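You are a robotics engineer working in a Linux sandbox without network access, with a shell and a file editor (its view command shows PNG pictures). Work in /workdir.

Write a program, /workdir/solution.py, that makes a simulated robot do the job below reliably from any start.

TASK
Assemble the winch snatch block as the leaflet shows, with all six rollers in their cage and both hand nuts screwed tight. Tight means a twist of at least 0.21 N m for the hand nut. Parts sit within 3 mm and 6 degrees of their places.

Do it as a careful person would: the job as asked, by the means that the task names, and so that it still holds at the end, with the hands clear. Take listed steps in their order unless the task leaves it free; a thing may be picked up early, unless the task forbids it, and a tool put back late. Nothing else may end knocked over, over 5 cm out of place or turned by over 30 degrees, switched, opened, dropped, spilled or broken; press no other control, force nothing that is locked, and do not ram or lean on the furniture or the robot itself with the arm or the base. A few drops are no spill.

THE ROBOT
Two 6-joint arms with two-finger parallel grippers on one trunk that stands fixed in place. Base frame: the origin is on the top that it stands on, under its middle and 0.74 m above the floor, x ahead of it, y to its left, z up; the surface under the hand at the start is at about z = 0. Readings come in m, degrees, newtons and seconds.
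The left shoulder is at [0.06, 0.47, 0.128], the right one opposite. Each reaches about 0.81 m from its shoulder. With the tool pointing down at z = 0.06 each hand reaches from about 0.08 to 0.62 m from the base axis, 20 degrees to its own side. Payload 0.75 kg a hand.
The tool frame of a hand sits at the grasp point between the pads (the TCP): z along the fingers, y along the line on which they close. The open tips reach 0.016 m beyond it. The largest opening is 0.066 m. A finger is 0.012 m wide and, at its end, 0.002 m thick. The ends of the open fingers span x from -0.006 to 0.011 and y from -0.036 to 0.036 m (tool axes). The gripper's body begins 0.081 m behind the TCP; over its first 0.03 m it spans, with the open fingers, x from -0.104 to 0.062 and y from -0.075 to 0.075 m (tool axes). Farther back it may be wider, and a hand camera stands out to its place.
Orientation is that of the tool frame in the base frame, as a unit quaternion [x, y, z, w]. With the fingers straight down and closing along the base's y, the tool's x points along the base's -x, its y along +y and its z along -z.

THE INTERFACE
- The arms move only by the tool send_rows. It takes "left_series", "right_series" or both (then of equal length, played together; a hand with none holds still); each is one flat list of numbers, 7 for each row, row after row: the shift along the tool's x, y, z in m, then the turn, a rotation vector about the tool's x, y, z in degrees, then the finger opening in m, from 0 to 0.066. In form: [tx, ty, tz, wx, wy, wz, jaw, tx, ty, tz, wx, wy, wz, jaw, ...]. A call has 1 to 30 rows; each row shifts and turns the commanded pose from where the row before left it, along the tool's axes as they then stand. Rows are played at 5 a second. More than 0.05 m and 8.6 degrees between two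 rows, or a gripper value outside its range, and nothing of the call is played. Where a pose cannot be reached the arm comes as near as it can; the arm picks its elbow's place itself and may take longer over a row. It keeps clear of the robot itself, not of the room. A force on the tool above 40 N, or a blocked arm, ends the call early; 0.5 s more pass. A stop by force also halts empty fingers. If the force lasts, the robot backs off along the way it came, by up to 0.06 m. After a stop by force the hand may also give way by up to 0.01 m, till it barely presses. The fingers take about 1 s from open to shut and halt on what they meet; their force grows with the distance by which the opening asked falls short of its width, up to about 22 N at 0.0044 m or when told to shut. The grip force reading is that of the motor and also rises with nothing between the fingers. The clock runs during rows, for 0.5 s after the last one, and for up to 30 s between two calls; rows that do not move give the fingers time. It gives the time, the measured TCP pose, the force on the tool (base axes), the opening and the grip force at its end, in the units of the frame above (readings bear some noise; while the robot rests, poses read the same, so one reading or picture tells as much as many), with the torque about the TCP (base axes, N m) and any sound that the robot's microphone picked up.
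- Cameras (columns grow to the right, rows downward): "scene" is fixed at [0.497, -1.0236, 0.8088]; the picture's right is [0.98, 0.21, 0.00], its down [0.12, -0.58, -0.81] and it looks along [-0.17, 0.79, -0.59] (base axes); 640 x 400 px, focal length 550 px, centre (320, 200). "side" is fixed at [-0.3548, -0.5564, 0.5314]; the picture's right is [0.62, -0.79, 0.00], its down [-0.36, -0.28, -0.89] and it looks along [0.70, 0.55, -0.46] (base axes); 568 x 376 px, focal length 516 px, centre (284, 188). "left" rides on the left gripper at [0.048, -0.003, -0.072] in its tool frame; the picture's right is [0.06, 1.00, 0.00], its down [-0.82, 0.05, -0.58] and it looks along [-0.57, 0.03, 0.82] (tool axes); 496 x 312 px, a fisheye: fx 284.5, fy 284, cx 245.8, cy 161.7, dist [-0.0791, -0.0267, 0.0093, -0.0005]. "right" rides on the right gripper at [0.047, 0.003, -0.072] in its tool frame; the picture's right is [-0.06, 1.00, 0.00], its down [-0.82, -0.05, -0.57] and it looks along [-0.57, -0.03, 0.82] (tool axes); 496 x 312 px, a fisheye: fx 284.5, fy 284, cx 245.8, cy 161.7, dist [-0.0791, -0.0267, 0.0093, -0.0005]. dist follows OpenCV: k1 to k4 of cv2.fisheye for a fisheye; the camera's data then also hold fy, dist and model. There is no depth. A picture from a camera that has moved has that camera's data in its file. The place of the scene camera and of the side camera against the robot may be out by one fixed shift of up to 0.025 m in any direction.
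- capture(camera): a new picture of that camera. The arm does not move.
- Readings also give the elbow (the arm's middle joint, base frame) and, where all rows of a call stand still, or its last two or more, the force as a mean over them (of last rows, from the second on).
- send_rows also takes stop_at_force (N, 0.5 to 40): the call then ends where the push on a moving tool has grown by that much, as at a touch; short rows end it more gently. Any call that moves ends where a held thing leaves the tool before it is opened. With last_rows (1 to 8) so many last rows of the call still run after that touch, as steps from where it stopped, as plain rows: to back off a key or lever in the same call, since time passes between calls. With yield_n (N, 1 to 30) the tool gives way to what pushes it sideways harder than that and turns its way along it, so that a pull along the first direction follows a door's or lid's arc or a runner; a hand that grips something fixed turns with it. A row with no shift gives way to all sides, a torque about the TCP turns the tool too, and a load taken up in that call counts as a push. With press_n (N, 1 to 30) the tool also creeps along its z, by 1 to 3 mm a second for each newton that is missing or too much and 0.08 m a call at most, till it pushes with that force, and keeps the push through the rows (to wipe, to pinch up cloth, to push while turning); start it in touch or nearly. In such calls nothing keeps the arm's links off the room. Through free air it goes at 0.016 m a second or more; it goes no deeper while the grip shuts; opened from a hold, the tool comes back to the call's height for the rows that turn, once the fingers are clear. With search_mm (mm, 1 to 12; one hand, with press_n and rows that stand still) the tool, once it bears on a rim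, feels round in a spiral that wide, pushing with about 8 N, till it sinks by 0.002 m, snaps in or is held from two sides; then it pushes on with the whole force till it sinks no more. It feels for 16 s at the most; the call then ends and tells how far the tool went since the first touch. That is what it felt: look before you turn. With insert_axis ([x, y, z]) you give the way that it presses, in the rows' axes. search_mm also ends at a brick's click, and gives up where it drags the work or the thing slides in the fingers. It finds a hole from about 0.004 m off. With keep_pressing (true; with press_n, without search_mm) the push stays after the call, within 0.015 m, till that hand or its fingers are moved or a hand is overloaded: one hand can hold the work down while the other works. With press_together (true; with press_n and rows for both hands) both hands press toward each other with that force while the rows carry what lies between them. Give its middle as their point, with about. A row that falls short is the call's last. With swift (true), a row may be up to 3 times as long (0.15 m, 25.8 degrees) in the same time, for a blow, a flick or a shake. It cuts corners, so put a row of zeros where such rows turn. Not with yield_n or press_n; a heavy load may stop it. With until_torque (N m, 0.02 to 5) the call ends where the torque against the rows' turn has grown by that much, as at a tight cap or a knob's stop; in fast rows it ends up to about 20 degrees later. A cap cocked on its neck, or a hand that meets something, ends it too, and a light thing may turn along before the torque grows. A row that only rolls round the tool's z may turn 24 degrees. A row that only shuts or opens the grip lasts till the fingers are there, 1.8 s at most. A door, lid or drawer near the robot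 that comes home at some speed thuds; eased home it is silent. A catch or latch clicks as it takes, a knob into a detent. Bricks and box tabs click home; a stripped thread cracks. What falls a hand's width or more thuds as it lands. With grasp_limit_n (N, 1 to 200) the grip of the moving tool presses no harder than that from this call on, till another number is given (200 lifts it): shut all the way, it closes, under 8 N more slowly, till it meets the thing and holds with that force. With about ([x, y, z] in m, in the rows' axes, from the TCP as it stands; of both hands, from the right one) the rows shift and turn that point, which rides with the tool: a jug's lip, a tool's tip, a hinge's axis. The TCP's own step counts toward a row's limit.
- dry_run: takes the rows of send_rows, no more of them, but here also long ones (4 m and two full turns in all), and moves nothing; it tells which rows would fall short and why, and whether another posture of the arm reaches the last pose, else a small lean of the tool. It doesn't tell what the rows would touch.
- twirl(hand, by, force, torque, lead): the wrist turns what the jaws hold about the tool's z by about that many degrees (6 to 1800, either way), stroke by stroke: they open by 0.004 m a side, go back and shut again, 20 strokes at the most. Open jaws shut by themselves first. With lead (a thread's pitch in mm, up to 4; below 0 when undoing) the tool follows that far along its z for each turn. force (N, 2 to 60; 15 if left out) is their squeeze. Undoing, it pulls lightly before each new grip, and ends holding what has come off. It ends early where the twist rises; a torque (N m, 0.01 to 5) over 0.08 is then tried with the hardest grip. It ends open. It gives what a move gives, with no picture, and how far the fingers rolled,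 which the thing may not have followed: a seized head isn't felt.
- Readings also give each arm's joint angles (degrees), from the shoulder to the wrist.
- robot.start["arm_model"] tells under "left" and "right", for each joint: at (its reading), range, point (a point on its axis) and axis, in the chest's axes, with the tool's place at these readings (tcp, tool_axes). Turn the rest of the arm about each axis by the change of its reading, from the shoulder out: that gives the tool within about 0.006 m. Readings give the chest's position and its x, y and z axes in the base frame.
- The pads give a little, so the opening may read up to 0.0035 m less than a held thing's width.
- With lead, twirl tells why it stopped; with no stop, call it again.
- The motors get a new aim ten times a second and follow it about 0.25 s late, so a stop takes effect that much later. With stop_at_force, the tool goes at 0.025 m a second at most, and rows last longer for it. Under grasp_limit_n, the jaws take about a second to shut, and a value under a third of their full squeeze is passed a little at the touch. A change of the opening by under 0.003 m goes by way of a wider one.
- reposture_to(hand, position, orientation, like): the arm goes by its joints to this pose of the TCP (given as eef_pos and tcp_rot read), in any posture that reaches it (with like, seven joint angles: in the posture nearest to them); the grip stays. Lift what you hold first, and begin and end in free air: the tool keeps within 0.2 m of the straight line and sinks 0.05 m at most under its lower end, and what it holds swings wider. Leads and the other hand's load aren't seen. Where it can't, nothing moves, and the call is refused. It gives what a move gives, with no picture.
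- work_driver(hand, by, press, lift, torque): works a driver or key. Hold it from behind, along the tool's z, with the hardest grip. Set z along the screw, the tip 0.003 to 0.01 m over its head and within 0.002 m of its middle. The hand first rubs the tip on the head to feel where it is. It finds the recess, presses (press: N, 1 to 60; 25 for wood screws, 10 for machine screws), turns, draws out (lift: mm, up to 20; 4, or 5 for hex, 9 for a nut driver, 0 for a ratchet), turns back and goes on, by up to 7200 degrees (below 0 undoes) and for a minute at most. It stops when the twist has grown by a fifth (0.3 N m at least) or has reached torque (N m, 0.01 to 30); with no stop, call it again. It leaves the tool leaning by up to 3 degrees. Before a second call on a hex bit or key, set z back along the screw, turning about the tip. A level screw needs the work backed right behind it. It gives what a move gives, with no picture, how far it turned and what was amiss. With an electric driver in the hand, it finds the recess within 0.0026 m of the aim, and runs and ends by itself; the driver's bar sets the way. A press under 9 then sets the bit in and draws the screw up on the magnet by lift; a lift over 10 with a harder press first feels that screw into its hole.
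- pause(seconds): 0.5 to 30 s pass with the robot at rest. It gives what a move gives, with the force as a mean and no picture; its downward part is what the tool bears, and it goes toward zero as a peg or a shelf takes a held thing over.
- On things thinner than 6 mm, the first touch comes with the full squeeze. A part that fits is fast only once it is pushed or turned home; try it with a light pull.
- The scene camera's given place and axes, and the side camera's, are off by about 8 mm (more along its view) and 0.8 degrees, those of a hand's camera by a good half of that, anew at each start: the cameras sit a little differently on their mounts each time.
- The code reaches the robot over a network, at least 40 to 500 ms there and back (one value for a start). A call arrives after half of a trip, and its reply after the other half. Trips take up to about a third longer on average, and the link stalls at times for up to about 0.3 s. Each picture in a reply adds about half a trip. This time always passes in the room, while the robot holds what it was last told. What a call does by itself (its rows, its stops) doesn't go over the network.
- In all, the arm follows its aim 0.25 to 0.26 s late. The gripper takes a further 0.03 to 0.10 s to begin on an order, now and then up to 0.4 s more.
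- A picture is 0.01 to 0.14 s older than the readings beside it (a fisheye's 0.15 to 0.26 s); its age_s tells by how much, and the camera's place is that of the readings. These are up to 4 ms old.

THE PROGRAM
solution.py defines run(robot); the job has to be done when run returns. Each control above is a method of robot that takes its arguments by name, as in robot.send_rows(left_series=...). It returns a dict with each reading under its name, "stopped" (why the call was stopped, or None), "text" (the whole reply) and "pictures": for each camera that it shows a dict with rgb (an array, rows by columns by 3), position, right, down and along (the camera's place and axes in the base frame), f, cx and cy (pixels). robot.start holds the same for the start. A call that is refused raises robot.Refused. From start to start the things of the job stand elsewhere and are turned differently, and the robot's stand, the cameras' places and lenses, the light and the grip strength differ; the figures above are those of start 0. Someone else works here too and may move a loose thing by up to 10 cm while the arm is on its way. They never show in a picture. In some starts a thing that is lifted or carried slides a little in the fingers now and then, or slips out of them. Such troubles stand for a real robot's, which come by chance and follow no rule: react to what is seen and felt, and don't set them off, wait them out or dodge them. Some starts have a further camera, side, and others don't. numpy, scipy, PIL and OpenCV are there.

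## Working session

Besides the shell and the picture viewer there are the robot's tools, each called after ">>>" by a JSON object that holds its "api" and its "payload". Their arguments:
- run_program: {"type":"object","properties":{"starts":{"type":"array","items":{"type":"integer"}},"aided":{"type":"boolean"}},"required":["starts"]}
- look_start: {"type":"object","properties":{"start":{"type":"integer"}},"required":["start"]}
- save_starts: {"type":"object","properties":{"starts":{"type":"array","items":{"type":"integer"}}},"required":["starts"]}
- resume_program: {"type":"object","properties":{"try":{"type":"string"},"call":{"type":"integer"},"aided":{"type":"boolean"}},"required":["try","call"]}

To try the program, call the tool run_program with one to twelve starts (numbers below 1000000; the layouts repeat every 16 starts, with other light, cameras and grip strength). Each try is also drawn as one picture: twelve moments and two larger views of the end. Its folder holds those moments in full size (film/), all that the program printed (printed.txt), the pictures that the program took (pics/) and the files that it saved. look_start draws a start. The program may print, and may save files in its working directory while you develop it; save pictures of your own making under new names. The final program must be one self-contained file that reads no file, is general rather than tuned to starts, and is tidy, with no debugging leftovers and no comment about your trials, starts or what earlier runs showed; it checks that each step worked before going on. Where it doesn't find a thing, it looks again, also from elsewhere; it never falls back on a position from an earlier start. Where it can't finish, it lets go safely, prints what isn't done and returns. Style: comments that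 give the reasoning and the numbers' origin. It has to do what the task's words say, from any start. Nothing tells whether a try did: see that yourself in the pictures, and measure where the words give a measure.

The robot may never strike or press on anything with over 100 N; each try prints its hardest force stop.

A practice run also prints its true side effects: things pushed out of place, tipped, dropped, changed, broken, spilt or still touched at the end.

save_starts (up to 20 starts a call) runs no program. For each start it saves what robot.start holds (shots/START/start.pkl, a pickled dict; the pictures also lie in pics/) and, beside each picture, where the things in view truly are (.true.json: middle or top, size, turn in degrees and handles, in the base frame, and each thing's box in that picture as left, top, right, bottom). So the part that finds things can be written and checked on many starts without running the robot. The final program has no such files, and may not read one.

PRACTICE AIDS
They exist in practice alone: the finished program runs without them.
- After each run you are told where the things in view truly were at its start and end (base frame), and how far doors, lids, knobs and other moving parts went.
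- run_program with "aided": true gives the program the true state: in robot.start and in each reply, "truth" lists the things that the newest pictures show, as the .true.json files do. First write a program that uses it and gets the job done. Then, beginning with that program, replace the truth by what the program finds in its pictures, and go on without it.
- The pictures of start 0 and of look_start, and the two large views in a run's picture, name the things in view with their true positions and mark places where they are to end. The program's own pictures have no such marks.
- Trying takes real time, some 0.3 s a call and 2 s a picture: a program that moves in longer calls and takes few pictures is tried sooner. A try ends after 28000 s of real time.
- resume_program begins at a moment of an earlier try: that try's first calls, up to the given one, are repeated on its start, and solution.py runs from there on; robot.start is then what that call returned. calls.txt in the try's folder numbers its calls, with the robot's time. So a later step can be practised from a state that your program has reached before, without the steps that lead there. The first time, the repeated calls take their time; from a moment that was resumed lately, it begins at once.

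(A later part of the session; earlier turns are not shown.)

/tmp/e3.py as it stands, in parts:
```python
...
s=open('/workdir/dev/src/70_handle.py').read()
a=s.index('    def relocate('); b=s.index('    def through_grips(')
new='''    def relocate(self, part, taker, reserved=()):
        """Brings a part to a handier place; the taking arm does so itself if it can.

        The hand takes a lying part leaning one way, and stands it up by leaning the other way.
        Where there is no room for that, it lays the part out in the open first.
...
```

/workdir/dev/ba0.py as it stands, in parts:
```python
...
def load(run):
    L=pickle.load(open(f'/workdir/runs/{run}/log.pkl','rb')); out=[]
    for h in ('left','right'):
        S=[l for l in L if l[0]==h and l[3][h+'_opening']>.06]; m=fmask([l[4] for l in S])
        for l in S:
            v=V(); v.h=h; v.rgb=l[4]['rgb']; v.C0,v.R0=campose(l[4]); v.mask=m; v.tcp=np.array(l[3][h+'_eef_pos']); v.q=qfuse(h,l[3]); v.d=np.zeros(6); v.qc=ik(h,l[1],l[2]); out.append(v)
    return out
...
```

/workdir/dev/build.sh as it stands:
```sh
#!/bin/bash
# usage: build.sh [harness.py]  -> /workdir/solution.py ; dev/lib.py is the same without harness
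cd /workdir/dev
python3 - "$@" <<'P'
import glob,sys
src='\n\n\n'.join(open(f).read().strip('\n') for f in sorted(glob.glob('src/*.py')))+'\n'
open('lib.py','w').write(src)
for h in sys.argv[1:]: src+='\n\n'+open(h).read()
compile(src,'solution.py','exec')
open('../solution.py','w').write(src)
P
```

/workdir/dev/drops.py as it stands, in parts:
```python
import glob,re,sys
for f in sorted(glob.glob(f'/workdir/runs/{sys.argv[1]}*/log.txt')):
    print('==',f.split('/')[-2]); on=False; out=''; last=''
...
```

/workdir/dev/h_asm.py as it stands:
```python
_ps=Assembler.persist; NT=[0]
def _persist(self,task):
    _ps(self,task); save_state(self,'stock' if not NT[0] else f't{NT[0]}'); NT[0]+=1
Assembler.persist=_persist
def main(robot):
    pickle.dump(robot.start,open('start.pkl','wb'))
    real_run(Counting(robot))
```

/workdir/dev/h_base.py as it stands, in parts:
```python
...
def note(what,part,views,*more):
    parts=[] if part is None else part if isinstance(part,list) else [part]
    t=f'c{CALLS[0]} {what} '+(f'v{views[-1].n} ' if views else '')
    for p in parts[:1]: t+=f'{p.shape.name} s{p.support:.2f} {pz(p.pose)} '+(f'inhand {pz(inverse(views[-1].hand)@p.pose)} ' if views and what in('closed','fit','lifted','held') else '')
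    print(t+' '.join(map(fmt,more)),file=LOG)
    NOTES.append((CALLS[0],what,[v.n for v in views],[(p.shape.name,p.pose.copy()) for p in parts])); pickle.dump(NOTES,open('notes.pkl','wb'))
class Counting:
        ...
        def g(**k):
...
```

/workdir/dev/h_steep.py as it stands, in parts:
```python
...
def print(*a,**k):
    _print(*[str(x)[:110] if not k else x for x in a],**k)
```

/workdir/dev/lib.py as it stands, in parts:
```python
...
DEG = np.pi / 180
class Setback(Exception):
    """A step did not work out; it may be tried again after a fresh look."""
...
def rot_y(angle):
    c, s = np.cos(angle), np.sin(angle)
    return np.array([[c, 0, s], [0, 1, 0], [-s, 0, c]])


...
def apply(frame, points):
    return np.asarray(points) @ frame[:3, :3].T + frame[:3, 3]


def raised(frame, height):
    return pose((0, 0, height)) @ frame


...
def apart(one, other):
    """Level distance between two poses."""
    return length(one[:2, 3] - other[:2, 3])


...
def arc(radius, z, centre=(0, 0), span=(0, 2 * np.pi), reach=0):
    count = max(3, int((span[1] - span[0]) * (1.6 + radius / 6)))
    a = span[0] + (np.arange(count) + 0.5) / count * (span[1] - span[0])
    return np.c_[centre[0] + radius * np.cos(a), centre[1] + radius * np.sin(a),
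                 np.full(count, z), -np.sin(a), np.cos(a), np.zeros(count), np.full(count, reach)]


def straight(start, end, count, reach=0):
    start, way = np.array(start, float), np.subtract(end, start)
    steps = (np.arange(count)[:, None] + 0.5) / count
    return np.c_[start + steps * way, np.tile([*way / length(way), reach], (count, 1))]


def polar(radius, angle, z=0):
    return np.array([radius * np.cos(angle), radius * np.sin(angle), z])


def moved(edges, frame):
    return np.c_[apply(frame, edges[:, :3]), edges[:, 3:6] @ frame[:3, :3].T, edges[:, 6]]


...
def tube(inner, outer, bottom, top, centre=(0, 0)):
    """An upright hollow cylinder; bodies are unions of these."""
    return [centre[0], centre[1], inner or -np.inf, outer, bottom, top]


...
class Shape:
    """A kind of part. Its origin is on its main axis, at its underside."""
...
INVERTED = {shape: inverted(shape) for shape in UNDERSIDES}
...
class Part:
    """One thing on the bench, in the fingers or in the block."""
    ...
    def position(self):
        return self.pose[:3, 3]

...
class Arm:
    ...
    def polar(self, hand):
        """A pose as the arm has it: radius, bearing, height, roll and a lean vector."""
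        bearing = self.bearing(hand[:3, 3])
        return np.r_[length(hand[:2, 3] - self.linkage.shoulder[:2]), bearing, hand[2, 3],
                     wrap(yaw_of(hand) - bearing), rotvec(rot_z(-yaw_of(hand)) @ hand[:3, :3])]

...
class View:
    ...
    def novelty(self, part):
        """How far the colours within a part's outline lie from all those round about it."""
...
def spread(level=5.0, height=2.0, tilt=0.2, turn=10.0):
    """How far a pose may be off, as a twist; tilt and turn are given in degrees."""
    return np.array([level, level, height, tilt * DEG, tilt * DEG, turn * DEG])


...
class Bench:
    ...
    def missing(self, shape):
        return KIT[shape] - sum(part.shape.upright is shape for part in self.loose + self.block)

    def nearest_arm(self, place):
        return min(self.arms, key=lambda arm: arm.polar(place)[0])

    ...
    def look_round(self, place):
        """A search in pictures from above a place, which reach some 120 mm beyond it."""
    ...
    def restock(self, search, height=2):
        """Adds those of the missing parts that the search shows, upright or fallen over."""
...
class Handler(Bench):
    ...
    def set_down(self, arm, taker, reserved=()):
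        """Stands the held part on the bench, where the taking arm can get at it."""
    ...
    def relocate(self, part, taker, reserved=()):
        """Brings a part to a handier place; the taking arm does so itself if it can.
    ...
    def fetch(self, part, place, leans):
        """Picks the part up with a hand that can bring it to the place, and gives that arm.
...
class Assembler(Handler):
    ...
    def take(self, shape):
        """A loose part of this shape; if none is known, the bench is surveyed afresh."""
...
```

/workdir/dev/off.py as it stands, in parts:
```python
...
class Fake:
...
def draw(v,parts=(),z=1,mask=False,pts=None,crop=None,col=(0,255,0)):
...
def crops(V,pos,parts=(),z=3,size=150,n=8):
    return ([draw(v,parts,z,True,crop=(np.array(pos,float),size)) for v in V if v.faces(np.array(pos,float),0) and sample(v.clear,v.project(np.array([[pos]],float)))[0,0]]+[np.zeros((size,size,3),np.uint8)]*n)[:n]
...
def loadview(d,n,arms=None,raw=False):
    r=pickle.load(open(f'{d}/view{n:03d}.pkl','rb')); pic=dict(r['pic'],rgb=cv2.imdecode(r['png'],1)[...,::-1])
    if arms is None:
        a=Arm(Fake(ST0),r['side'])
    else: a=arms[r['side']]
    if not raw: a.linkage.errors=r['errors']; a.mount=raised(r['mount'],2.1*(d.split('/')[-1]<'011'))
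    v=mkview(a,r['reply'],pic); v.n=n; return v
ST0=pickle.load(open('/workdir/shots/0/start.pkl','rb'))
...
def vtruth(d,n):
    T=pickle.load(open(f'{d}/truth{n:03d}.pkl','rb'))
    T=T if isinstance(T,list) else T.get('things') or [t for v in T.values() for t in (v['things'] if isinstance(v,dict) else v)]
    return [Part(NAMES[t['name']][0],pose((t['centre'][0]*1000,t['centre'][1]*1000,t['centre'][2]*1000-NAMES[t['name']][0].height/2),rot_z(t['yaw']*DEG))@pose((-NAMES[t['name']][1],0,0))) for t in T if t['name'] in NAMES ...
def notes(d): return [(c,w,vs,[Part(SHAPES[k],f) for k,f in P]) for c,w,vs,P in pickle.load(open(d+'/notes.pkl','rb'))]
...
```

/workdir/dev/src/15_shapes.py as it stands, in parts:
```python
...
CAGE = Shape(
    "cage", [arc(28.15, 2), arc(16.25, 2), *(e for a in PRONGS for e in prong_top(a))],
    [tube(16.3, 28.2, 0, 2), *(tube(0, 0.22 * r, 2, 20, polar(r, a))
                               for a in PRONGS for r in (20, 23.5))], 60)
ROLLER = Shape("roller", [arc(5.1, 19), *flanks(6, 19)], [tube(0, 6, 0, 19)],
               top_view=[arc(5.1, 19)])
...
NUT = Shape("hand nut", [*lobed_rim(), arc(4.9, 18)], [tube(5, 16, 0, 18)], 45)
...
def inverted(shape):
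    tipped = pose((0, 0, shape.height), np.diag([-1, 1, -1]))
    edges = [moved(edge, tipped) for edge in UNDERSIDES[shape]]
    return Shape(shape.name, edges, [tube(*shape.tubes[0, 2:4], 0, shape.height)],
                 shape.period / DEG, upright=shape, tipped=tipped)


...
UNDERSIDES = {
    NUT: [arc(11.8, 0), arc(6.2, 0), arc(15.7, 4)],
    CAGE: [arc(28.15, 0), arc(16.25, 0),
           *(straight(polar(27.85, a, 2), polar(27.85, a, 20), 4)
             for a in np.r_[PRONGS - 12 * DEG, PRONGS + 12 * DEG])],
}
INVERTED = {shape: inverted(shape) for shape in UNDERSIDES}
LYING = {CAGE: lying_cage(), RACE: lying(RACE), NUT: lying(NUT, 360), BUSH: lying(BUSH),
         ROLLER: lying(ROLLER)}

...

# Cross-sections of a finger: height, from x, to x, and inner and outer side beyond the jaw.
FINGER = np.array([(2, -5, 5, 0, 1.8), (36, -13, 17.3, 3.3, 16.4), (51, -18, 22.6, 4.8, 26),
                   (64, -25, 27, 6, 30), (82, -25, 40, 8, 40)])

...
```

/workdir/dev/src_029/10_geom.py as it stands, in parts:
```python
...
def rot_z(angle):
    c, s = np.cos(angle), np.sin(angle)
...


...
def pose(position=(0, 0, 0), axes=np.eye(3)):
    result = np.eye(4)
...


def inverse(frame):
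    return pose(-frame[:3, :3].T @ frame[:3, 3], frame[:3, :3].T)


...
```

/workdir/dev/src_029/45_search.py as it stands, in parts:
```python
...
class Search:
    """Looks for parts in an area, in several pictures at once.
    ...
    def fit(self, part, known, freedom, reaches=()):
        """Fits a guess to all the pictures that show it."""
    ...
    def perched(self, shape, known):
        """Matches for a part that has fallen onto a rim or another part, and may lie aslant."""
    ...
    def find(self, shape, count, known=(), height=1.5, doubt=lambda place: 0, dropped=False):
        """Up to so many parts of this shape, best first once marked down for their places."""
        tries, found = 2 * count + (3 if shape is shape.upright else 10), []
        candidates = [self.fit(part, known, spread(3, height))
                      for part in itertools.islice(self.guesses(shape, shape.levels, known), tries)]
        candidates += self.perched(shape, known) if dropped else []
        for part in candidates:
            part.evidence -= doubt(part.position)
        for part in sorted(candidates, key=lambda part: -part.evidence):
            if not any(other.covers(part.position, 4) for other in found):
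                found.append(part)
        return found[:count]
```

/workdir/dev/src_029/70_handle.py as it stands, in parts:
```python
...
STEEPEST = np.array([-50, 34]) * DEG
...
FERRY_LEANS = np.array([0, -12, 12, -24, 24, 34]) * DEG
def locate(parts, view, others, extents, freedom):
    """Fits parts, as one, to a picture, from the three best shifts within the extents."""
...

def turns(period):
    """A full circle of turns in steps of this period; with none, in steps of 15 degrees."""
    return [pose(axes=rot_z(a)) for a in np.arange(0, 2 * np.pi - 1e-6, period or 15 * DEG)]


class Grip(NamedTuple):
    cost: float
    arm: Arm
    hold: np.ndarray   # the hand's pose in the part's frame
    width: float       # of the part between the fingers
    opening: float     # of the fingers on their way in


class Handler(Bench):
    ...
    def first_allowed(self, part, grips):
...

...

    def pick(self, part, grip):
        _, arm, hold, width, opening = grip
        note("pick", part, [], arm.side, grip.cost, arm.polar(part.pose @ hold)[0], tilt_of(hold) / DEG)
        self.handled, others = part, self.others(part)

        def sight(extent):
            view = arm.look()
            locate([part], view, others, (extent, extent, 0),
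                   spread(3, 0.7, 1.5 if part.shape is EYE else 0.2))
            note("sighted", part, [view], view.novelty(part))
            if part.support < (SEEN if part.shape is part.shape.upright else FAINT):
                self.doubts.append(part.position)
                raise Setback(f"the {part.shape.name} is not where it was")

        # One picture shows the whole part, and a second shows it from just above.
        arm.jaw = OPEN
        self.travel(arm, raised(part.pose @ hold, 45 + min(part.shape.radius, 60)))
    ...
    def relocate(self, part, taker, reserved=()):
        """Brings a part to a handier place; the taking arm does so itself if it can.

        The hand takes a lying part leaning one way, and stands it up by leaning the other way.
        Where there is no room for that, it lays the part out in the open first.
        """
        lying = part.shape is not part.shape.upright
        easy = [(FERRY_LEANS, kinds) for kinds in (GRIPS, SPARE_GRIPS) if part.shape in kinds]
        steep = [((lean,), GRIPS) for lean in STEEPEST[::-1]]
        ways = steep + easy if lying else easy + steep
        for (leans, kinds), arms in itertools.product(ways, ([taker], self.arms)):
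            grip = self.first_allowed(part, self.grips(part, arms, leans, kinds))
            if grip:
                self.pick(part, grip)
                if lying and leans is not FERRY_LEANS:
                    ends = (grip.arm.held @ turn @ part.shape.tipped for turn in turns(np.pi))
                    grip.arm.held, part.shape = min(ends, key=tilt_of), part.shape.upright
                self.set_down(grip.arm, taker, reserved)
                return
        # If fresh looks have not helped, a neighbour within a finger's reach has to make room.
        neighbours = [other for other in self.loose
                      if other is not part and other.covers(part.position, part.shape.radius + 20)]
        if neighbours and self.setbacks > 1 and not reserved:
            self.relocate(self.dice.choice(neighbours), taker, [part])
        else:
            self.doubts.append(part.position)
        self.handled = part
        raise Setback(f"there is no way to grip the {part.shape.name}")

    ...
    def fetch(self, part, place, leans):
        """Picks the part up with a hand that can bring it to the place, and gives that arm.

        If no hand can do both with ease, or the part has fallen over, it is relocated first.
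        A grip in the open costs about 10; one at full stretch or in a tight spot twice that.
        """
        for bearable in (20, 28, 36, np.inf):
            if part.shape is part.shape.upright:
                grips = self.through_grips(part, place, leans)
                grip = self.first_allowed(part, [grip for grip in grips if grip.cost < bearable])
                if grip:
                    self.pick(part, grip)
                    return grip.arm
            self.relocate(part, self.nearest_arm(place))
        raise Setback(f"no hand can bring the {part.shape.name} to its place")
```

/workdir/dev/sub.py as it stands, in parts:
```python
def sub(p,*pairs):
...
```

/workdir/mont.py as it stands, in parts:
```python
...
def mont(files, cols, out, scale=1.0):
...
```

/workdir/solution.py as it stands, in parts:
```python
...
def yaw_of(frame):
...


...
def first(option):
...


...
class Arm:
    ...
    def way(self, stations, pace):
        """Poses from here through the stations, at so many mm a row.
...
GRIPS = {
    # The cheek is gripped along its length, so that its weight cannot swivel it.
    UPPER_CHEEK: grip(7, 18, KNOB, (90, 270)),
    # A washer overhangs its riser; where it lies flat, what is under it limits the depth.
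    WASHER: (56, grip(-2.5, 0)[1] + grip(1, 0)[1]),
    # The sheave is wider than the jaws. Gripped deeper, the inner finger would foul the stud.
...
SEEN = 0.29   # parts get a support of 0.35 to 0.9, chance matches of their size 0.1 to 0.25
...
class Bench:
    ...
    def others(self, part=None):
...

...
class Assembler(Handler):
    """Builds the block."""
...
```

View /workdir/v/a.png

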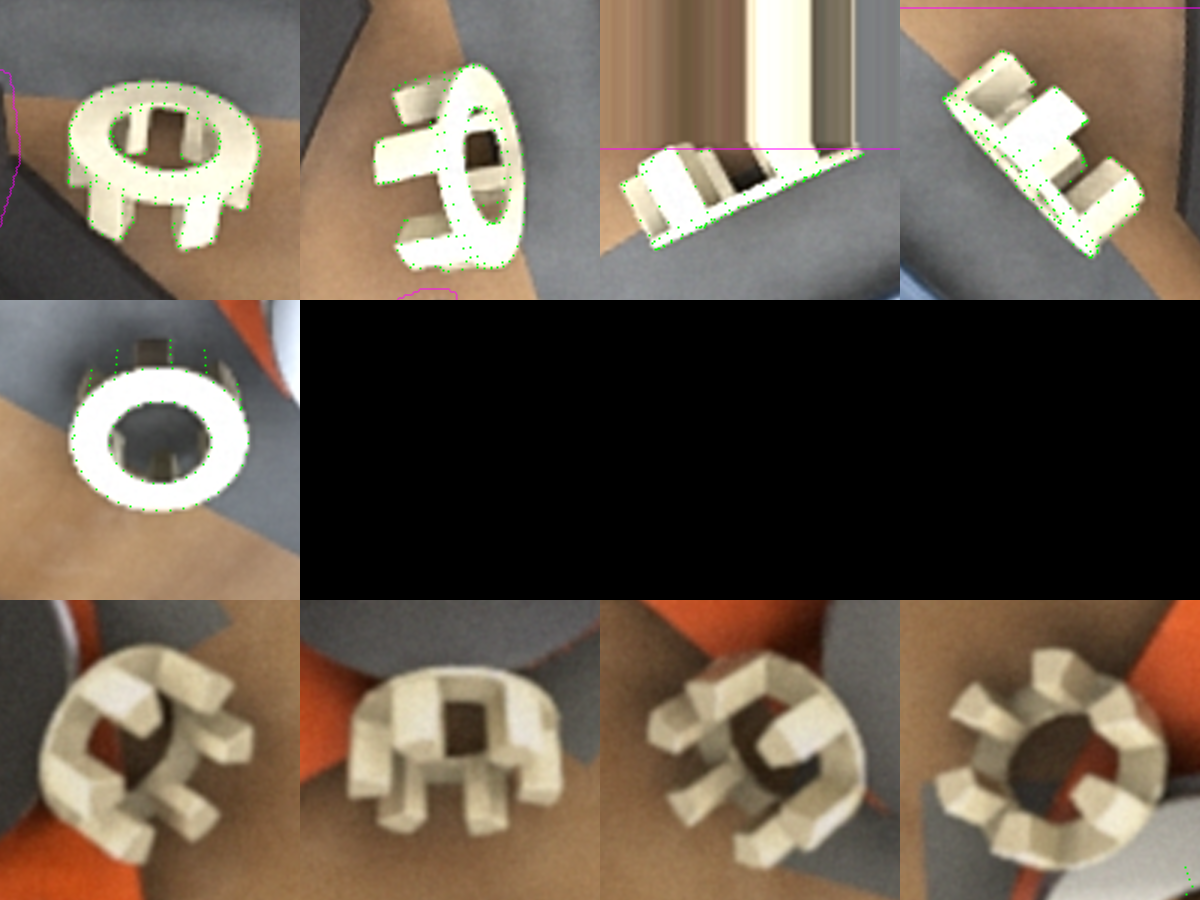

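```bash
cd /workdir && cat > /tmp/e6.py <<'E'
from sub import sub
sub('src/45_search.py',
('''        candidates += self.perched(shape, known) if dropped else []
''','''        candidates += self.perched(shape, known) if dropped else []
        if shape in INVERTED.values():   # round from above; only its sides tell how it is turned
            candidates += [self.fit(Part(shape, part.pose @ turn), known, spread(1, 0.5))
                           for part in candidates[:2] for turn in turns(shape.period / 6)[1:6]]
'''))
t='''def turns(period):
    """A full circle of turns in steps of this period; with none, in steps of 15 degrees."""
    return [pose(axes=rot_z(a)) for a in np.arange(0, 2 * np.pi - 1e-6, period or 15 * DEG)]


'''
sub('src/70_handle.py',(t,''),
('''            note("sighted", part, [view], view.novelty(part))
''','''            note("sighted", part, [view], view.novelty(part))
            if part.shape in UPENDED:
                # From close by, the end that is truly up gets about twice the support.
                twin = Part(UPENDED[part.shape], part.pose)
                if locate([twin], view, others, (5, 5, 0), spread(3, 3, 0.2)) > part.support + 0.15:
                    raise Setback(f"the {part.shape.name} lies the other way up")
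'''))
sub('src/10_geom.py',('def inverse(frame):',t+'def inverse(frame):'))
E
grep -n -A4 "^def spread" dev/src/*.py
```

```text
dev/src/40_fit.py:3:def spread(level=5.0, height=2.0, tilt=0.2, turn=10.0):
dev/src/40_fit.py-4-    """How far a pose may be off, as a twist; tilt and turn are given in degrees."""
dev/src/40_fit.py-5-    return np.array([level, level, height, tilt * DEG, tilt * DEG, turn * DEG])
dev/src/40_fit.py-6-
dev/src/40_fit.py-7-
```

```bash
cd /workdir && cat > /tmp/e6.py <<'E'
from sub import sub
sub('src/45_search.py',
('''        candidates += self.perched(shape, known) if dropped else []
''','''        if shape in INVERTED.values():   # round from above; only its sides tell how it is turned
            candidates = [self.fit(twin, known, spread(1, 0.5))
                          for part in candidates for twin in twins(shape, part.pose)]
        candidates += self.perched(shape, known) if dropped else []
'''))
sub('src/15_shapes.py',('''

# Cross-sections of a finger''','''

def twins(shape, frame):
    """Parts at this place, turned in five steps through the shape's period."""
    return [Part(shape, frame @ pose(axes=rot_z(shape.period * i / 5))) for i in range(5)]


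# Cross-sections of a finger'''),
('''INVERTED = {shape: inverted(shape) for shape in UNDERSIDES}
''','''INVERTED = {shape: inverted(shape) for shape in UNDERSIDES}
OTHER_WAY_UP = {**INVERTED, **{other: shape for shape, other in INVERTED.items()}}
'''))
sub('src/70_handle.py',
('''            note("sighted", part, [view], view.novelty(part))
''','''            note("sighted", part, [view], view.novelty(part))
            if part.shape in OTHER_WAY_UP and part.support < 0.55:
                self.check_way_up(part, view)
'''),
('''    def pick(self, part, grip):
''','''    def check_way_up(self, part, view):
        """From close by, the end of a nut or cage that is up gets twice the other's support."""
        twin = max(twins(OTHER_WAY_UP[part.shape], part.pose), key=lambda twin:
                   locate([twin], view, self.others(part), (5, 5, 0), spread(3, 3)))
        note("twin", twin, [view])
        if twin.support > max(part.support, SEEN) + 0.15:
            part.shape, part.pose, self.handled = twin.shape, twin.pose, None
            raise Setback(f"the {part.shape.name} lies the other way up")

    def pick(self, part, grip):
'''),
('''        The hand takes a lying part leaning one way, and stands it up by leaning the other way.
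        Where there is no room for that, it lays the part out in the open first.
        """
        lying = part.shape is not part.shape.upright
''','''        The hand takes a fallen part leaning one way, and sets it down leaning the other way.
        That quarter turn stands a lying part up, and lays an inverted one on its side. Where
        there is no room to lean, the part is laid out in the open first.
        """
        fallen = part.shape is not part.shape.upright
'''),
('''        ways = steep + easy if lying else easy + steep
''','''        ways = steep + easy if fallen else easy + steep
'''),
('''            grip = self.first_allowed(part, self.grips(part, arms, leans, kinds))
            if grip:
                self.pick(part, grip)
                if lying and leans is not FERRY_LEANS:
                    ends = (grip.arm.held @ turn @ part.shape.tipped for turn in turns(np.pi))
                    grip.arm.held, part.shape = min(ends, key=tilt_of), part.shape.upright
''','''            grips, righting = self.grips(part, arms, leans, kinds), fallen and len(leans) == 1
            if righting and part.shape.period > np.pi:   # the end that the hand leans to comes up
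                grips = [grip for grip in grips if grip.hold[0, 2] > 0]
            grip = self.first_allowed(part, grips)
            if grip:
                self.pick(part, grip)
                if righting:
                    quarter_turn(grip.arm)
'''),
('''class Grip(NamedTuple):
''','''def quarter_turn(arm):
    """From now on takes the fallen part in the fingers as it will stand a quarter turn on."""
    old = arm.load.shape
    new = LYING[old.upright] if old in INVERTED.values() else old.upright
    frames = (arm.held @ turn @ old.tipped @ inverse(new.tipped) for turn in turns(old.period))
    arm.held, arm.load.shape = min(frames, key=tilt_of), new


class Grip(NamedTuple):
'''),
('''        for bearable in (20, 28, 36, np.inf):
''','''        for bearable in (20, 28, 36, np.inf, np.inf):
'''))
E
./py /tmp/e6.py; dev/build.sh h_base.py h_asm.py; cp dev/final_029.txt solution.py
cat > /tmp/c5.py <<'E'
from off import *
d='/workdir/runs/024_start62'; ims=[]
N=[n for n in notes(d) if n[1]=='found' and n[2] and n[3][0].shape is CAGE]
for k,(c,w,vs,P) in enumerate(N[:5]):
    V=[loadview(d,n) for n in (vs if k==0 else range(vs[-1]-21,vs[-1]+1))]; S=Search(V,((158,-124),(320,320)))
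    p=S.find(INVERTED[CAGE],1,[],2)[0]; print(round(p.evidence,2),round(p.support,2),p.position,yaw_of(p.pose)/DEG%60); ims+=crops(V,(318,38,10),[p],z=3,size=260,n=1)
mont(ims,5,'/workdir/v/a.png')
# geometry of the quarter turns
b=Assembler(Fake(ST0)); a=b.arms[0]
for sh in(INVERTED[NUT],LYING[NUT],INVERTED[CAGE],LYING[CAGE],LYING[ROLLER]):
    for lean in STEEPEST:
        p=Part(sh,pose((330,200,0),rot_z(.3))); G=b.grips(p,[a],(lean,),GRIPS)
        if sh.period>np.pi: G=[g for g in G if g.hold[0,2]>0]
        if not G: print(sh.name,lean/DEG,'none'); continue
        a.load,a.held=p,inverse(G[0].hold); u=a.held@sh.tipped; quarter_turn(a); h=inverse(a.held); a.load=None
        print(sh.name,round(lean/DEG),len(G),'->',p.shape.name,h[:3,3],round(np.arctan2(-h[2,0],h[2,2])/DEG),'same end',round(u[:3,2]@(a.held@p.shape.tipped)[:3,2],2))
E
./py /tmp/c5.py
```

```text
0.47 0.68 [318.39  40.21   0.3 ] 37.07419270003564
0.58 0.61 [318.7   40.24   0.63] 38.16916657586265
0.62 0.61 [318.54  40.06   0.76] 38.938395390864294
0.63 0.63 [318.48  40.22   0.6 ] 38.99756349160096
0.64 0.64 [318.67  40.13   0.21] 37.96030536488807
inverted hand nut -50 12 -> lying hand nut [ 3.29 -0.   14.47] 40 same end 1.0
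inverted hand nut 34 14 -> lying hand nut [ 3.66 -0.   14.88] -56 same end 1.0
lying hand nut -50 2 -> hand nut [2.29 0.   7.47] 40 same end 1.0
lying hand nut 34 2 -> hand nut [2.66 0.   7.88] -56 same end 1.0
inverted cage -50 8 -> lying cage [ 2.11 -0.   25.4 ] 35 same end 1.0
inverted cage 34 10 -> lying cage [ 2.51 -0.   25.78] -51 same end 1.0
lying cage -50 2 -> cage [1.54 0.   8.63] 45 same end 1.0
lying cage 34 2 -> cage [1.87 0.   9.08] -61 same end 1.0
lying roller -50 4 -> roller [ 1.87 -0.    7.97] 40 same end -1.0
lying roller 34 4 -> roller [2.66 0.   8.38] -56 same end 1.0
```

View /workdir/v/a.png

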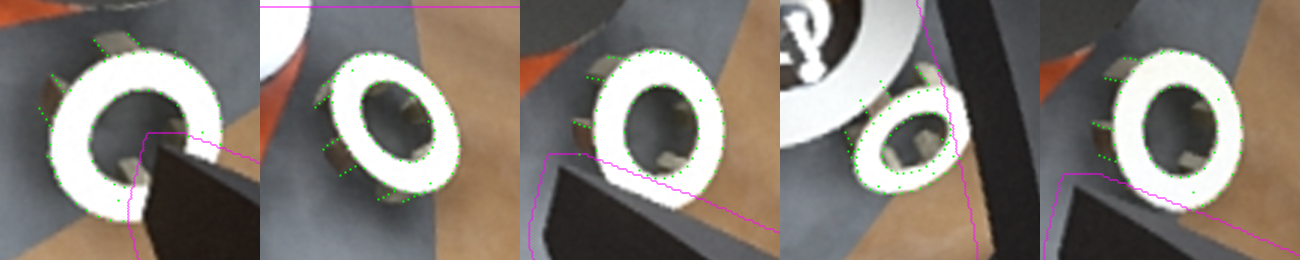

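```bash
cd /workdir && cat > dev/h_flip.py <<'E'
# practice only: puts a part on its side or upside down, forgets it, and lets the program right it
AT=[None]
def _spoil(self,sh,n):
    part=self.take(sh)
    if part.shape is sh and self.nearest_arm(part.pose).polar(part.pose)[0]>480: self.relocate(part,self.nearest_arm(part.pose))
    for new in (LYING[sh],INVERTED[sh])[:n]:
        if part.shape is new or part.shape is INVERTED[sh]: continue
        kinds={sh:GRIPS[INVERTED[sh]]} if part.shape is sh else GRIPS
        for _ in range(3):
            G=[g for g in self.grips(part,self.arms,STEEPEST,kinds) if part.shape is sh or g.hold[0,2]<0]
            g=self.first_allowed(part,G)
            if g: break
            g=self.first_allowed(part,self.grips(part,self.arms,FERRY_LEANS,GRIPS)); self.pick(part,g); self.set_down(g.arm,g.arm)
        self.pick(part,g); old=part.shape
        g.arm.held=min((g.arm.held@t@old.tipped@inverse(new.tipped) for t in turns(old.period)),key=tilt_of); part.shape=new
        self.set_down(g.arm,g.arm)
    AT[0]=part.pose; note('SPOILT',part,[])
    self.loose.remove(part); self.restock(self.look_round(part.pose))
def _right(self,sh):
    if self.missing(sh): self.restock(self.look_round(AT[0]))
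    self.take(sh)
    part=min((p for p in self.loose if p.shape.upright is sh),key=lambda p:apart(p.pose,self.handled.pose))
    arm=self.fetch(part,raised(self.block[0].pose,60),(0,)); self.set_down(arm,arm); note('RIGHTED',part,[])
_tasks=Assembler.tasks
Assembler.tasks=lambda self:[t for t in _tasks(self)][:2]+[t for sh,n in((CAGE,2),(NUT,2),(NUT,1)) for t in(('spoil',functools.partial(_spoil,self,sh,n)),('right',functools.partial(_right,self,sh)))]
_print=print
def print(*a,**k):
    _print(*[str(x)[:110] if not k else x for x in a],**k)
E
dev/build.sh h_base.py h_asm.py h_flip.py; python3 dev/mock.py 016_start0 3 | cut -c1-100 | head -5; grep -v lower /tmp/mock/log.txt | grep "pick\|setdown\|SPOIL\|Error\|File" | cut -c1-120 | head -20
```

```text
Trying again, as no cage is to be seen.
Trying again, as no cage is to be seen.
Trying again, as no cage is to be seen.
Trying again, as no cage is to be seen.
Trying again, as no cage is to be seen.
c24 pick cage s0.70 [213.0 106.0 0.0][0.0 0.0 -101.0] left 10.69 393.87 34.00
c58 setdown lying cage s0.70 [221.1 97.9 -7.0][7.7 -7.9 44.3] 
c60 pick lying cage s0.70 [221.1 97.9 0.0][0.0 0.0 44.3] left 10.74 405.04 34.00
c94 setdown inverted cage s0.70 [190.0 62.1 -8.0][0.7 -0.7 45.9] 
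c94 SPOILT inverted cage s0.70 [190.0 62.1 0.0][0.0 0.0 45.9] 
```

>>> {"api": "run_program", "payload": {"starts": [61,62,71,90], "aided": true}}

```text
start 61: the program ran to its end; ended at 974 s after 623 calls; force stops 0; side effects: none; picture: runs/030_start61/film.png
truly, at the start (base frame, m): lower cheek middle [0.357, 0.1, 0.031], turned 2.0 degrees; thrust washer middle [0.333, -0.133, 0.014], turned -90.0 degrees; thrust washer middle [0.333, -0.211, 0.014], turned -90.0 degrees; inner race middle [0.18, -0.318, 0.011], turned 56.0 degrees; rope sheave middle [0.182, 0.173, 0.011], turned 6.0 degrees; roller cage middle [0.299, 0.434, 0.014], turned -51.0 degrees; steel roller middle [0.338, -0.054, 0.01], turned -80.0 degrees; steel roller middle [0.223, -0.148, 0.01], turned -55.0 degrees; steel roller middle [0.194, 0.062, 0.01], turned -57.0 degrees; steel roller middle [0.423, 0.009, 0.01], turned -140.0 degrees; steel roller middle [0.191, -0.116, 0.01], turned -45.0 degrees; steel roller middle [0.257, -0.073, 0.01], turned -142.0 degrees; spacer bush middle [0.528, -0.186, 0.015], turned 16.0 degrees; anchor eye middle [0.469, -0.206, 0.012], turned -90.0 degrees; upper cheek middle [0.413, 0.277, 0.024], turned 10.0 degrees; hand nut middle [0.304, -0.348, 0.009], turned -65.0 degrees
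truly, at the end (base frame, m): lower cheek middle [0.357, 0.1, 0.031], turned 2.0 degrees; thrust washer middle [0.333, -0.133, 0.014], turned -90.0 degrees; thrust washer middle [0.333, -0.211, 0.014], turned -90.0 degrees; inner race middle [0.18, -0.318, 0.011], turned 56.0 degrees; rope sheave middle [0.182, 0.173, 0.011], turned 6.0 degrees; roller cage middle [0.128, 0.065, 0.01], turned 100.0 degrees; steel roller middle [0.338, -0.054, 0.01], turned -80.0 degrees; steel roller middle [0.223, -0.148, 0.01], turned -55.0 degrees; steel roller middle [0.194, 0.062, 0.01], turned -57.0 degrees; steel roller middle [0.423, 0.009, 0.01], turned -140.0 degrees; steel roller middle [0.191, -0.116, 0.01], turned -45.0 degrees; steel roller middle [0.257, -0.073, 0.01], turned -142.0 degrees; spacer bush middle [0.528, -0.186, 0.015], turned 16.0 degrees; anchor eye middle [0.469, -0.206, 0.012], turned -90.0 degrees; upper cheek middle [0.413, 0.277, 0.024], turned 10.0 degrees; hand nut middle [0.442, -0.387, 0.009], turned -131.0 degrees
Trying again, as the right arm stopped: stopped in row 1 (right hand): the held thing left the tool; the comma
Trying again, as the inverted hand nut lies the other way up.
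HARNESS CAUGHT AttributeError: 'NoneType' object has no attribute 'pose'

start 62: the program ran to its end; ended at 711 s after 469 calls; force stops 0; side effects: none; picture: runs/030_start62/film.png
truly, at the start (base frame, m): lower cheek middle [0.318, 0.131, 0.031], turned 176.0 degrees; thrust washer middle [0.333, -0.133, 0.014], turned -90.0 degrees; thrust washer middle [0.333, -0.211, 0.014], turned -90.0 degrees; inner race middle [0.315, -0.067, 0.011], turned 173.0 degrees; rope sheave middle [0.302, 0.415, 0.015], turned -91.0 degrees; roller cage middle [0.266, 0.312, 0.014], turned -11.0 degrees; steel roller middle [0.315, -0.404, 0.01], turned -71.0 degrees; steel roller middle [0.098, -0.144, 0.01], turned 161.0 degrees; steel roller middle [0.188, -0.097, 0.01], turned -8.0 degrees; steel roller middle [0.217, -0.006, 0.01], turned -15.0 degrees; steel roller middle [0.465, -0.062, 0.006], turned -176.0 degrees; steel roller middle [0.444, -0.158, 0.014], turned -81.0 degrees; spacer bush middle [0.403, -0.199, 0.019], turned -87.0 degrees; anchor eye middle [0.463, -0.258, 0.012], turned 93.0 degrees; upper cheek middle [0.435, 0.371, 0.024], turned -91.0 degrees; hand nut middle [0.421, -0.419, 0.009], turned -164.0 degrees
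truly, at the end (base frame, m): lower cheek middle [0.318, 0.131, 0.031], turned 176.0 degrees; thrust washer middle [0.333, -0.133, 0.014], turned -90.0 degrees; thrust washer middle [0.333, -0.211, 0.014], turned -90.0 degrees; inner race middle [0.315, -0.067, 0.011], turned 173.0 degrees; rope sheave middle [0.302, 0.415, 0.015], turned -91.0 degrees; roller cage middle [0.15, 0.079, 0.01], turned 161.0 degrees; steel roller middle [0.315, -0.404, 0.01], turned -71.0 degrees; steel roller middle [0.098, -0.144, 0.01], turned 161.0 degrees; steel roller middle [0.188, -0.097, 0.01], turned -8.0 degrees; steel roller middle [0.217, -0.006, 0.01], turned -15.0 degrees; steel roller middle [0.465, -0.062, 0.006], turned -176.0 degrees; steel roller middle [0.444, -0.158, 0.014], turned -81.0 degrees; spacer bush middle [0.403, -0.199, 0.019], turned -87.0 degrees; anchor eye middle [0.463, -0.258, 0.012], turned 93.0 degrees; upper cheek middle [0.435, 0.371, 0.024], turned -91.0 degrees; hand nut middle [0.421, -0.419, 0.009], turned -164.0 degrees
Trying again, as the cage is not where it was.
Trying again, as the inverted hand nut lies the other way up.
HARNESS CAUGHT AttributeError: 'NoneType' object has no attribute 'pose'

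start 71: the program ran to its end; ended at 634 s after 441 calls; force stops 0; side effects: none; picture: runs/030_start71/film.png
truly, at the start (base frame, m): lower cheek middle [0.192, 0.103, 0.031], turned 172.0 degrees; thrust washer middle [0.333, -0.133, 0.014], turned -90.0 degrees; thrust washer middle [0.333, -0.211, 0.014], turned -90.0 degrees; inner race middle [0.434, -0.002, 0.011], turned -168.0 degrees; rope sheave middle [0.305, 0.41, 0.015], turned -90.0 degrees; roller cage middle [0.203, 0.25, 0.01], turned 95.0 degrees; steel roller middle [0.297, -0.377, 0.01], turned -129.0 degrees; steel roller middle [0.48, 0.017, 0.01], turned -28.0 degrees; steel roller middle [0.201, -0.413, 0.01], turned -71.0 degrees; steel roller middle [0.24, -0.381, 0.01], turned -34.0 degrees; steel roller middle [0.26, -0.054, 0.01], turned 176.0 degrees; steel roller middle [0.495, -0.118, 0.014], turned 5.0 degrees; spacer bush middle [0.341, -0.071, 0.015], turned -171.0 degrees; anchor eye middle [0.451, -0.23, 0.012], turned 151.0 degrees; upper cheek middle [0.439, 0.367, 0.024], turned -90.0 degrees; hand nut middle [0.478, -0.357, 0.009], turned 104.0 degrees
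truly, at the end (base frame, m): lower cheek middle [0.192, 0.103, 0.031], turned 172.0 degrees; thrust washer middle [0.333, -0.133, 0.014], turned -90.0 degrees; thrust washer middle [0.333, -0.211, 0.014], turned -90.0 degrees; inner race middle [0.434, -0.002, 0.011], turned -168.0 degrees; rope sheave middle [0.305, 0.41, 0.015], turned -90.0 degrees; roller cage middle [0.361, 0.153, 0.01], turned 132.0 degrees; steel roller middle [0.297, -0.377, 0.01], turned -129.0 degrees; steel roller middle [0.48, 0.017, 0.01], turned -28.0 degrees; steel roller middle [0.201, -0.413, 0.01], turned -71.0 degrees; steel roller middle [0.24, -0.381, 0.01], turned -34.0 degrees; steel roller middle [0.26, -0.054, 0.01], turned 176.0 degrees; steel roller middle [0.495, -0.118, 0.014], turned 5.0 degrees; spacer bush middle [0.341, -0.071, 0.015], turned -171.0 degrees; anchor eye middle [0.451, -0.23, 0.012], turned 151.0 degrees; upper cheek middle [0.439, 0.367, 0.024], turned -90.0 degrees; hand nut middle [0.478, -0.357, 0.009], turned 104.0 degrees
Trying again, as the inverted hand nut lies the other way up.
HARNESS CAUGHT AttributeError: 'NoneType' object has no attribute 'pose'

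start 90: the program ran to its end; ended at 736 s after 511 calls; force stops 0; side effects: none; picture: runs/030_start90/film.png
truly, at the start (base frame, m): lower cheek middle [0.243, 0.083, 0.031], turned -107.0 degrees; thrust washer middle [0.333, -0.133, 0.014], turned -90.0 degrees; thrust washer middle [0.333, -0.211, 0.014], turned -90.0 degrees; inner race middle [0.122, -0.322, 0.011], turned 113.0 degrees; rope sheave middle [0.301, 0.407, 0.015], turned -92.0 degrees; roller cage middle [0.396, 0.126, 0.01], turned -49.0 degrees; steel roller middle [0.282, -0.078, 0.01], turned -117.0 degrees; steel roller middle [0.424, -0.058, 0.01], turned 135.0 degrees; steel roller middle [0.228, -0.099, 0.01], turned -23.0 degrees; steel roller middle [0.325, -0.346, 0.01], turned 153.0 degrees; steel roller middle [0.318, -0.39, 0.01], turned 78.0 degrees; steel roller middle [0.209, -0.163, 0.01], turned -174.0 degrees; spacer bush middle [0.453, -0.01, 0.015], turned 33.0 degrees; anchor eye middle [0.469, -0.206, 0.012], turned -90.0 degrees; upper cheek middle [0.433, 0.358, 0.024], turned -92.0 degrees; hand nut middle [0.162, -0.225, 0.009], turned -22.0 degrees
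truly, at the end (base frame, m): lower cheek middle [0.243, 0.083, 0.031], turned -107.0 degrees; thrust washer middle [0.333, -0.133, 0.014], turned -90.0 degrees; thrust washer middle [0.333, -0.211, 0.014], turned -90.0 degrees; inner race middle [0.122, -0.322, 0.011], turned 113.0 degrees; rope sheave middle [0.301, 0.407, 0.015], turned -92.0 degrees; roller cage middle [0.413, 0.158, 0.01], turned 130.0 degrees; steel roller middle [0.282, -0.078, 0.01], turned -117.0 degrees; steel roller middle [0.424, -0.058, 0.01], turned 135.0 degrees; steel roller middle [0.228, -0.099, 0.01], turned -23.0 degrees; steel roller middle [0.325, -0.346, 0.01], turned 153.0 degrees; steel roller middle [0.318, -0.39, 0.01], turned 78.0 degrees; steel roller middle [0.209, -0.163, 0.01], turned -174.0 degrees; spacer bush middle [0.453, -0.01, 0.015], turned 33.0 degrees; anchor eye middle [0.469, -0.206, 0.012], turned -90.0 degrees; upper cheek middle [0.433, 0.358, 0.024], turned -92.0 degrees; hand nut middle [0.162, -0.225, 0.009], turned -22.0 degrees
Trying again, as the inverted hand nut lies the other way up.
HARNESS CAUGHT AttributeError: 'NoneType' object has no attribute 'pose'
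```

```bash
cd /workdir && cat > dev/fl.py <<'E'
# fl.py RUNGLOB [from] : one-line trace of picks, sightings, finds and setbacks
import glob,re,sys
for f in sorted(glob.glob(f'/workdir/runs/{sys.argv[1]}*/log.txt')):
    out='== '+f.split('/')[-2]; on=len(sys.argv)<3 and False
    for l in open(f):
        w=l.split()
        if len(w)<2 or not re.match(r'c\d+$',w[0]): continue
        on=on or (w[1]=='cheek' if len(sys.argv)<3 else int(w[0][1:])>=int(sys.argv[2]))
        if not on: continue
        m=re.match(r'c\d+ \S+ (v\d+ )?(.*?) s(\S+) \[(\S+) (\S+) (\S+)\]',l); nm=m and m[2].replace('inverted ','I-').replace('lying ','L-').replace('hand ','')
        if w[1]=='pick': out+=f' | {w[0]} P {nm}@{float(w[-1]):.0f}'
        elif w[1]=='sighted': out+=f' {m[3][1:]}'
        elif w[1]=='twin': out+=f'(tw{m[3][1:]})'
        elif w[1]=='setdown': out+=f' >{nm} z{float(m[6]):.0f}'
        elif w[1]=='found': out+=f' F {m[1] or ""}{nm} z{float(m[6]):.0f} {w[-1]}'
        elif w[1]=='SETBACK': out+=' !'+' '.join(w[2:]).replace('the ','')[:34]
        elif w[1] in('SPOILT','RIGHTED','DROP'): out+='\n '+w[1]
    print(out)
E
python3 dev/fl.py 030
```

```text
== 030_start61 | c94 P cage@34 .85 .77 >L-cage z3 | c129 P L-cage@0 .69 .70 >L-cage z1 | c165 P L-cage@34 .57 .69 >I-cage z1
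 SPOILT F v36 cage z1 0.17 F v36 I-cage z-1 0.65 | c226 P I-cage@34 .65 .66 >L-cage z1 | c265 P L-cage@0 .59 .66 >L-cage z0 | c301 P L-cage@34 .56 .68 >cage z6 | c336 P cage@0 .86 .78 >cage z1
 RIGHTED | c369 P nut@24 .91 .86 >nut z-2 | c405 P nut@34 .72 .69 >L-nut z-0 | c440 P L-nut@0 .45 .52 >L-nut z-1 | c474 P L-nut@34 .38 .39 !right arm stopped: stopped in row  F v57 nut z-2 0.21 F v57 I-nut z3 0.36 | c525 P nut@34 .78 .74 >L-nut z-1 | c560 P L-nut@34 .43 .37 >I-nut z2
 SPOILT F v66 nut z-3 0.44 | c619 P nut@0 .40(tw.62) !inverted hand nut lies other way u
== 030_start62 | c94 P cage@34 .78 .05(tw.08) !cage is not where it was F v32 cage z4 0.59 | c130 P cage@34 .80 .78 >L-cage z2 | c165 P L-cage@34 .57 .66 >I-cage z1
 SPOILT F v41 cage z1 0.17 F v41 I-cage z0 0.66 | c226 P I-cage@34 .68 .70 >L-cage z1 | c262 P L-cage@34 .53 .69 >cage z-0 | c298 P cage@0 .77 .77 >cage z1
 RIGHTED | c331 P nut@34 .63 .63 >L-nut z-0 | c368 P L-nut@0 .47 .47 >L-nut z-0 | c402 P L-nut@34 .54 .51 >I-nut z2
 SPOILT F v58 nut z-2 0.40 | c462 P nut@0 .40(tw.62) !inverted hand nut lies other way u
== 030_start71 | c94 P cage@34 .79 .76 >L-cage z2 | c131 P L-cage@34 .52 .58 >I-cage z0
 SPOILT F v34 cage z1 0.15 F v34 I-cage z0 0.63 | c192 P I-cage@34 .65 .70 >L-cage z1 | c228 P L-cage@34 .50 .58 >cage z0 | c265 P cage@0 .84 .80 >cage z1
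 RIGHTED | c299 P nut@34 .70 .71 >L-nut z-0 | c336 P L-nut@0 .26 .39 >L-nut z-0 | c370 P L-nut@34 .38 .31 >I-nut z3
 SPOILT F v51 nut z-2 0.41 | c429 P nut@0 .42(tw.46) .30(tw.54) !inverted hand nut lies other way u
== 030_start90 | c94 P cage@34 .81 .78 >L-cage z2 | c131 P L-cage@34 .56 .64 >I-cage z-0
 SPOILT F v34 cage z1 0.17 F v34 I-cage z-0 0.69 | c193 P I-cage@34 .68 .72 >L-cage z0 | c231 P L-cage@34 .59 .61 >cage z0 | c270 P cage@0 .84 .77 >cage z0
 RIGHTED | c306 P nut@0 .70 .70 >nut z0 | c341 P nut@34 .69 .71 >L-nut z-0 | c375 P L-nut@0 .26 .29 >L-nut z0 | c408 P L-nut@0 .35 .37 >L-nut z0 | c441 P L-nut@34 .40 .31 >I-nut z2
 SPOILT F v55 nut z-2 0.42 | c500 P nut@0 .44(tw.52) .36(tw.56) !inverted hand nut lies other way u
```

```bash
cd /workdir && cat > /tmp/c6.py <<'E'
from off import *
ims=[]
for r in(61,62,71,90):
    d=f'/workdir/runs/030_start{r}'; N=notes(d); k=0
    for n0,(c,w,vs,P) in zip(N,N[1:]):
        if w=='twin' and P[0].shape is INVERTED[NUT]:
            v=loadview(d,vs[-1]); o=[]
            for ext,fr in(((5,5,0),spread(3,3)),((3,3,4),spread(3,3))):
                q=Part(P[0].shape,n0[3][0].pose); o+=[round(locate([q],v,[],ext,fr),2),q.position[2].round(1)]
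            print(r,vs,n0[3][0].position[2].round(1),np.array(o))
            if r in(71,90): ims.append(draw(v,[q],3,crop=(apply(q.pose,(0,0,14)),260)))
        if w=='sighted' and P[0].shape is LYING[NUT] and (k:=k+1) in(1,3): ims.insert(0,draw(loadview(d,vs[-1]),P,3,crop=(apply(P[0].pose,(0,0,14)),260)))
mont(ims,6,'/workdir/v/a.png')
E
./py /tmp/c6.py
```

```text
61 [67] -3.1 [ 0.57 -4.9   0.57 -6.3 ]
62 [59] -2.3 [ 0.62 -3.4   0.63 -4.1 ]
71 [52] -2.0 [ 0.41 -0.5   0.44  2.7 ]
71 [53] -1.8 [0.53 0.2  0.54 0.8 ]
90 [56] -1.7 [ 0.51 -2.7   0.51 -4.1 ]
90 [57] -1.9 [ 0.57 -2.2   0.56 -2.7 ]
```

View /workdir/v/a.png

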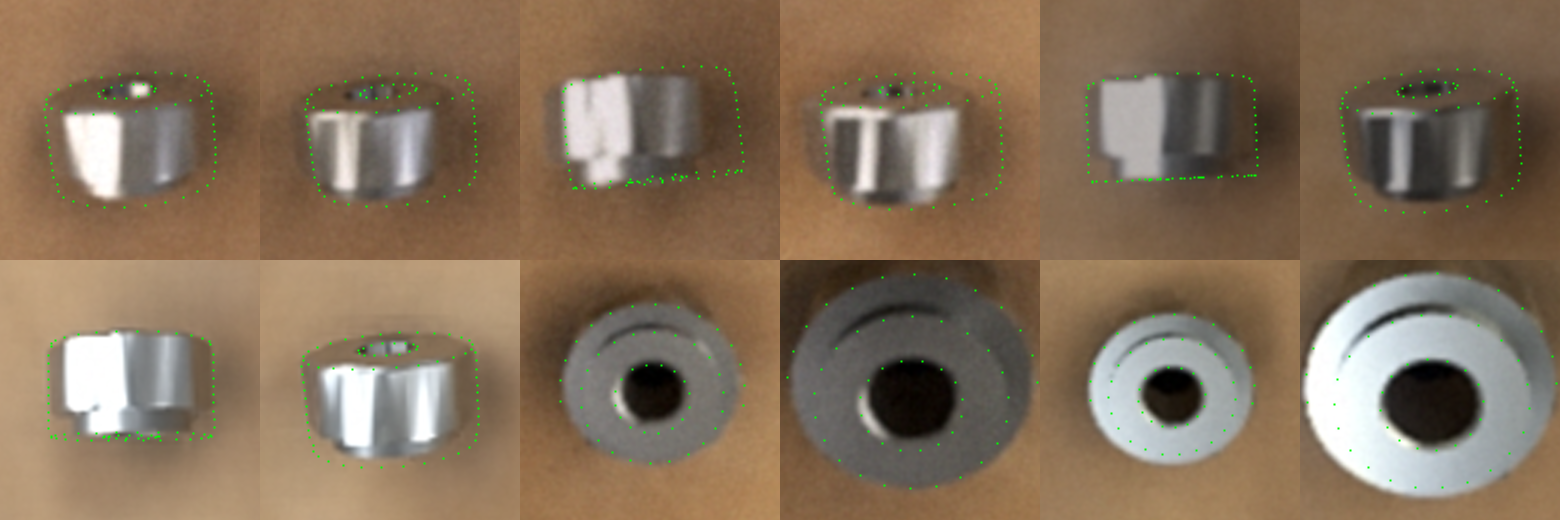

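```bash
cd /workdir && cat > /tmp/c7.py <<'E'
from off import *
def ly(shape,asym,hor):
    inner,r,_,height=shape.tubes[0,2:]; half=height/2; foot=4*(shape is NUT and asym); r=r-.7*(shape is NUT)
    tipped=pose((-half,0,r),rot_y(90*DEG))
    rims=lambda z:[arc(rim,z) for rim in(inner+.4,r-.5) if rim>0]
    e=rims(height)+(UNDERSIDES[NUT] if foot else rims(0))+[straight((0,0,foot+1),(0,0,height-1),10,s*r*k) for s in(-1,1) for k in((1,hor) if hor else(1,))]
    return Shape('x',[moved(np.vstack(e),tipped)],[tube(0,r,0,2*r)],360,upright=shape,tipped=tipped)
for sh,runs in((NUT,'030_*'),(ROLLER,'02[1-5]_*')):
  V={k:ly(sh,*k) for k in((0,0),(1,0),(1,.66),(1,.72),(1,.78))}; R={k:[] for k in V}
  for d in sorted(glob.glob('/workdir/runs/'+runs)):
    if not glob.glob(d+'/notes.pkl'): continue
    for c,w,vs,P in notes(d):
        if w=='sighted' and P[0].shape is LYING[sh] and abs(P[0].position[2])<5 and len(R[0,0])<70:
            T=[t for t in vtruth(d,vs[-1]) if t.shape is sh and apart(t.pose,P[0].pose)<9]
            if not T: continue
            v=loadview(d,vs[-1]); f=P[0].pose.copy(); f[:2,3]=T[0].position[:2]
            for k,s in V.items():
                q=Part(s,f); locate([q],v,[],(5,5,0),spread(3,.7,.2)); R[k].append([q.support,*(inverse(f)@q.pose)[:2,3]])
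  for k,v in R.items(): v=np.array(v); print(sh.name,k,len(v),'supp',v[:,0].mean().round(2),v[:,0].min().round(2),'rms',np.sqrt((v[:,1:]**2).mean(0)),'max',abs(v[:,1:]).max(0))
E
./py /tmp/c7.py
```

```text
hand nut (0, 0) 2 supp 0.39 0.37 rms [1.57 2.56] max [1.6  3.62]
hand nut (1, 0) 2 supp 0.4 0.4 rms [1.61 3.24] max [1.73 3.64]
hand nut (1, 0.66) 2 supp 0.4 0.4 rms [1.61 3.24] max [1.73 3.64]
hand nut (1, 0.72) 2 supp 0.4 0.4 rms [1.61 3.24] max [1.73 3.64]
hand nut (1, 0.78) 2 supp 0.4 0.4 rms [1.61 3.24] max [1.73 3.64]
roller (0, 0) 39 supp 0.52 0.26 rms [2.91 2.51] max [6.6  5.71]
roller (1, 0) 39 supp 0.52 0.26 rms [2.91 2.51] max [6.6  5.71]
roller (1, 0.66) 39 supp 0.52 0.26 rms [2.91 2.51] max [6.6  5.71]
roller (1, 0.72) 39 supp 0.52 0.26 rms [2.91 2.51] max [6.6  5.71]
roller (1, 0.78) 39 supp 0.52 0.26 rms [2.91 2.51] max [6.6  5.71]
```

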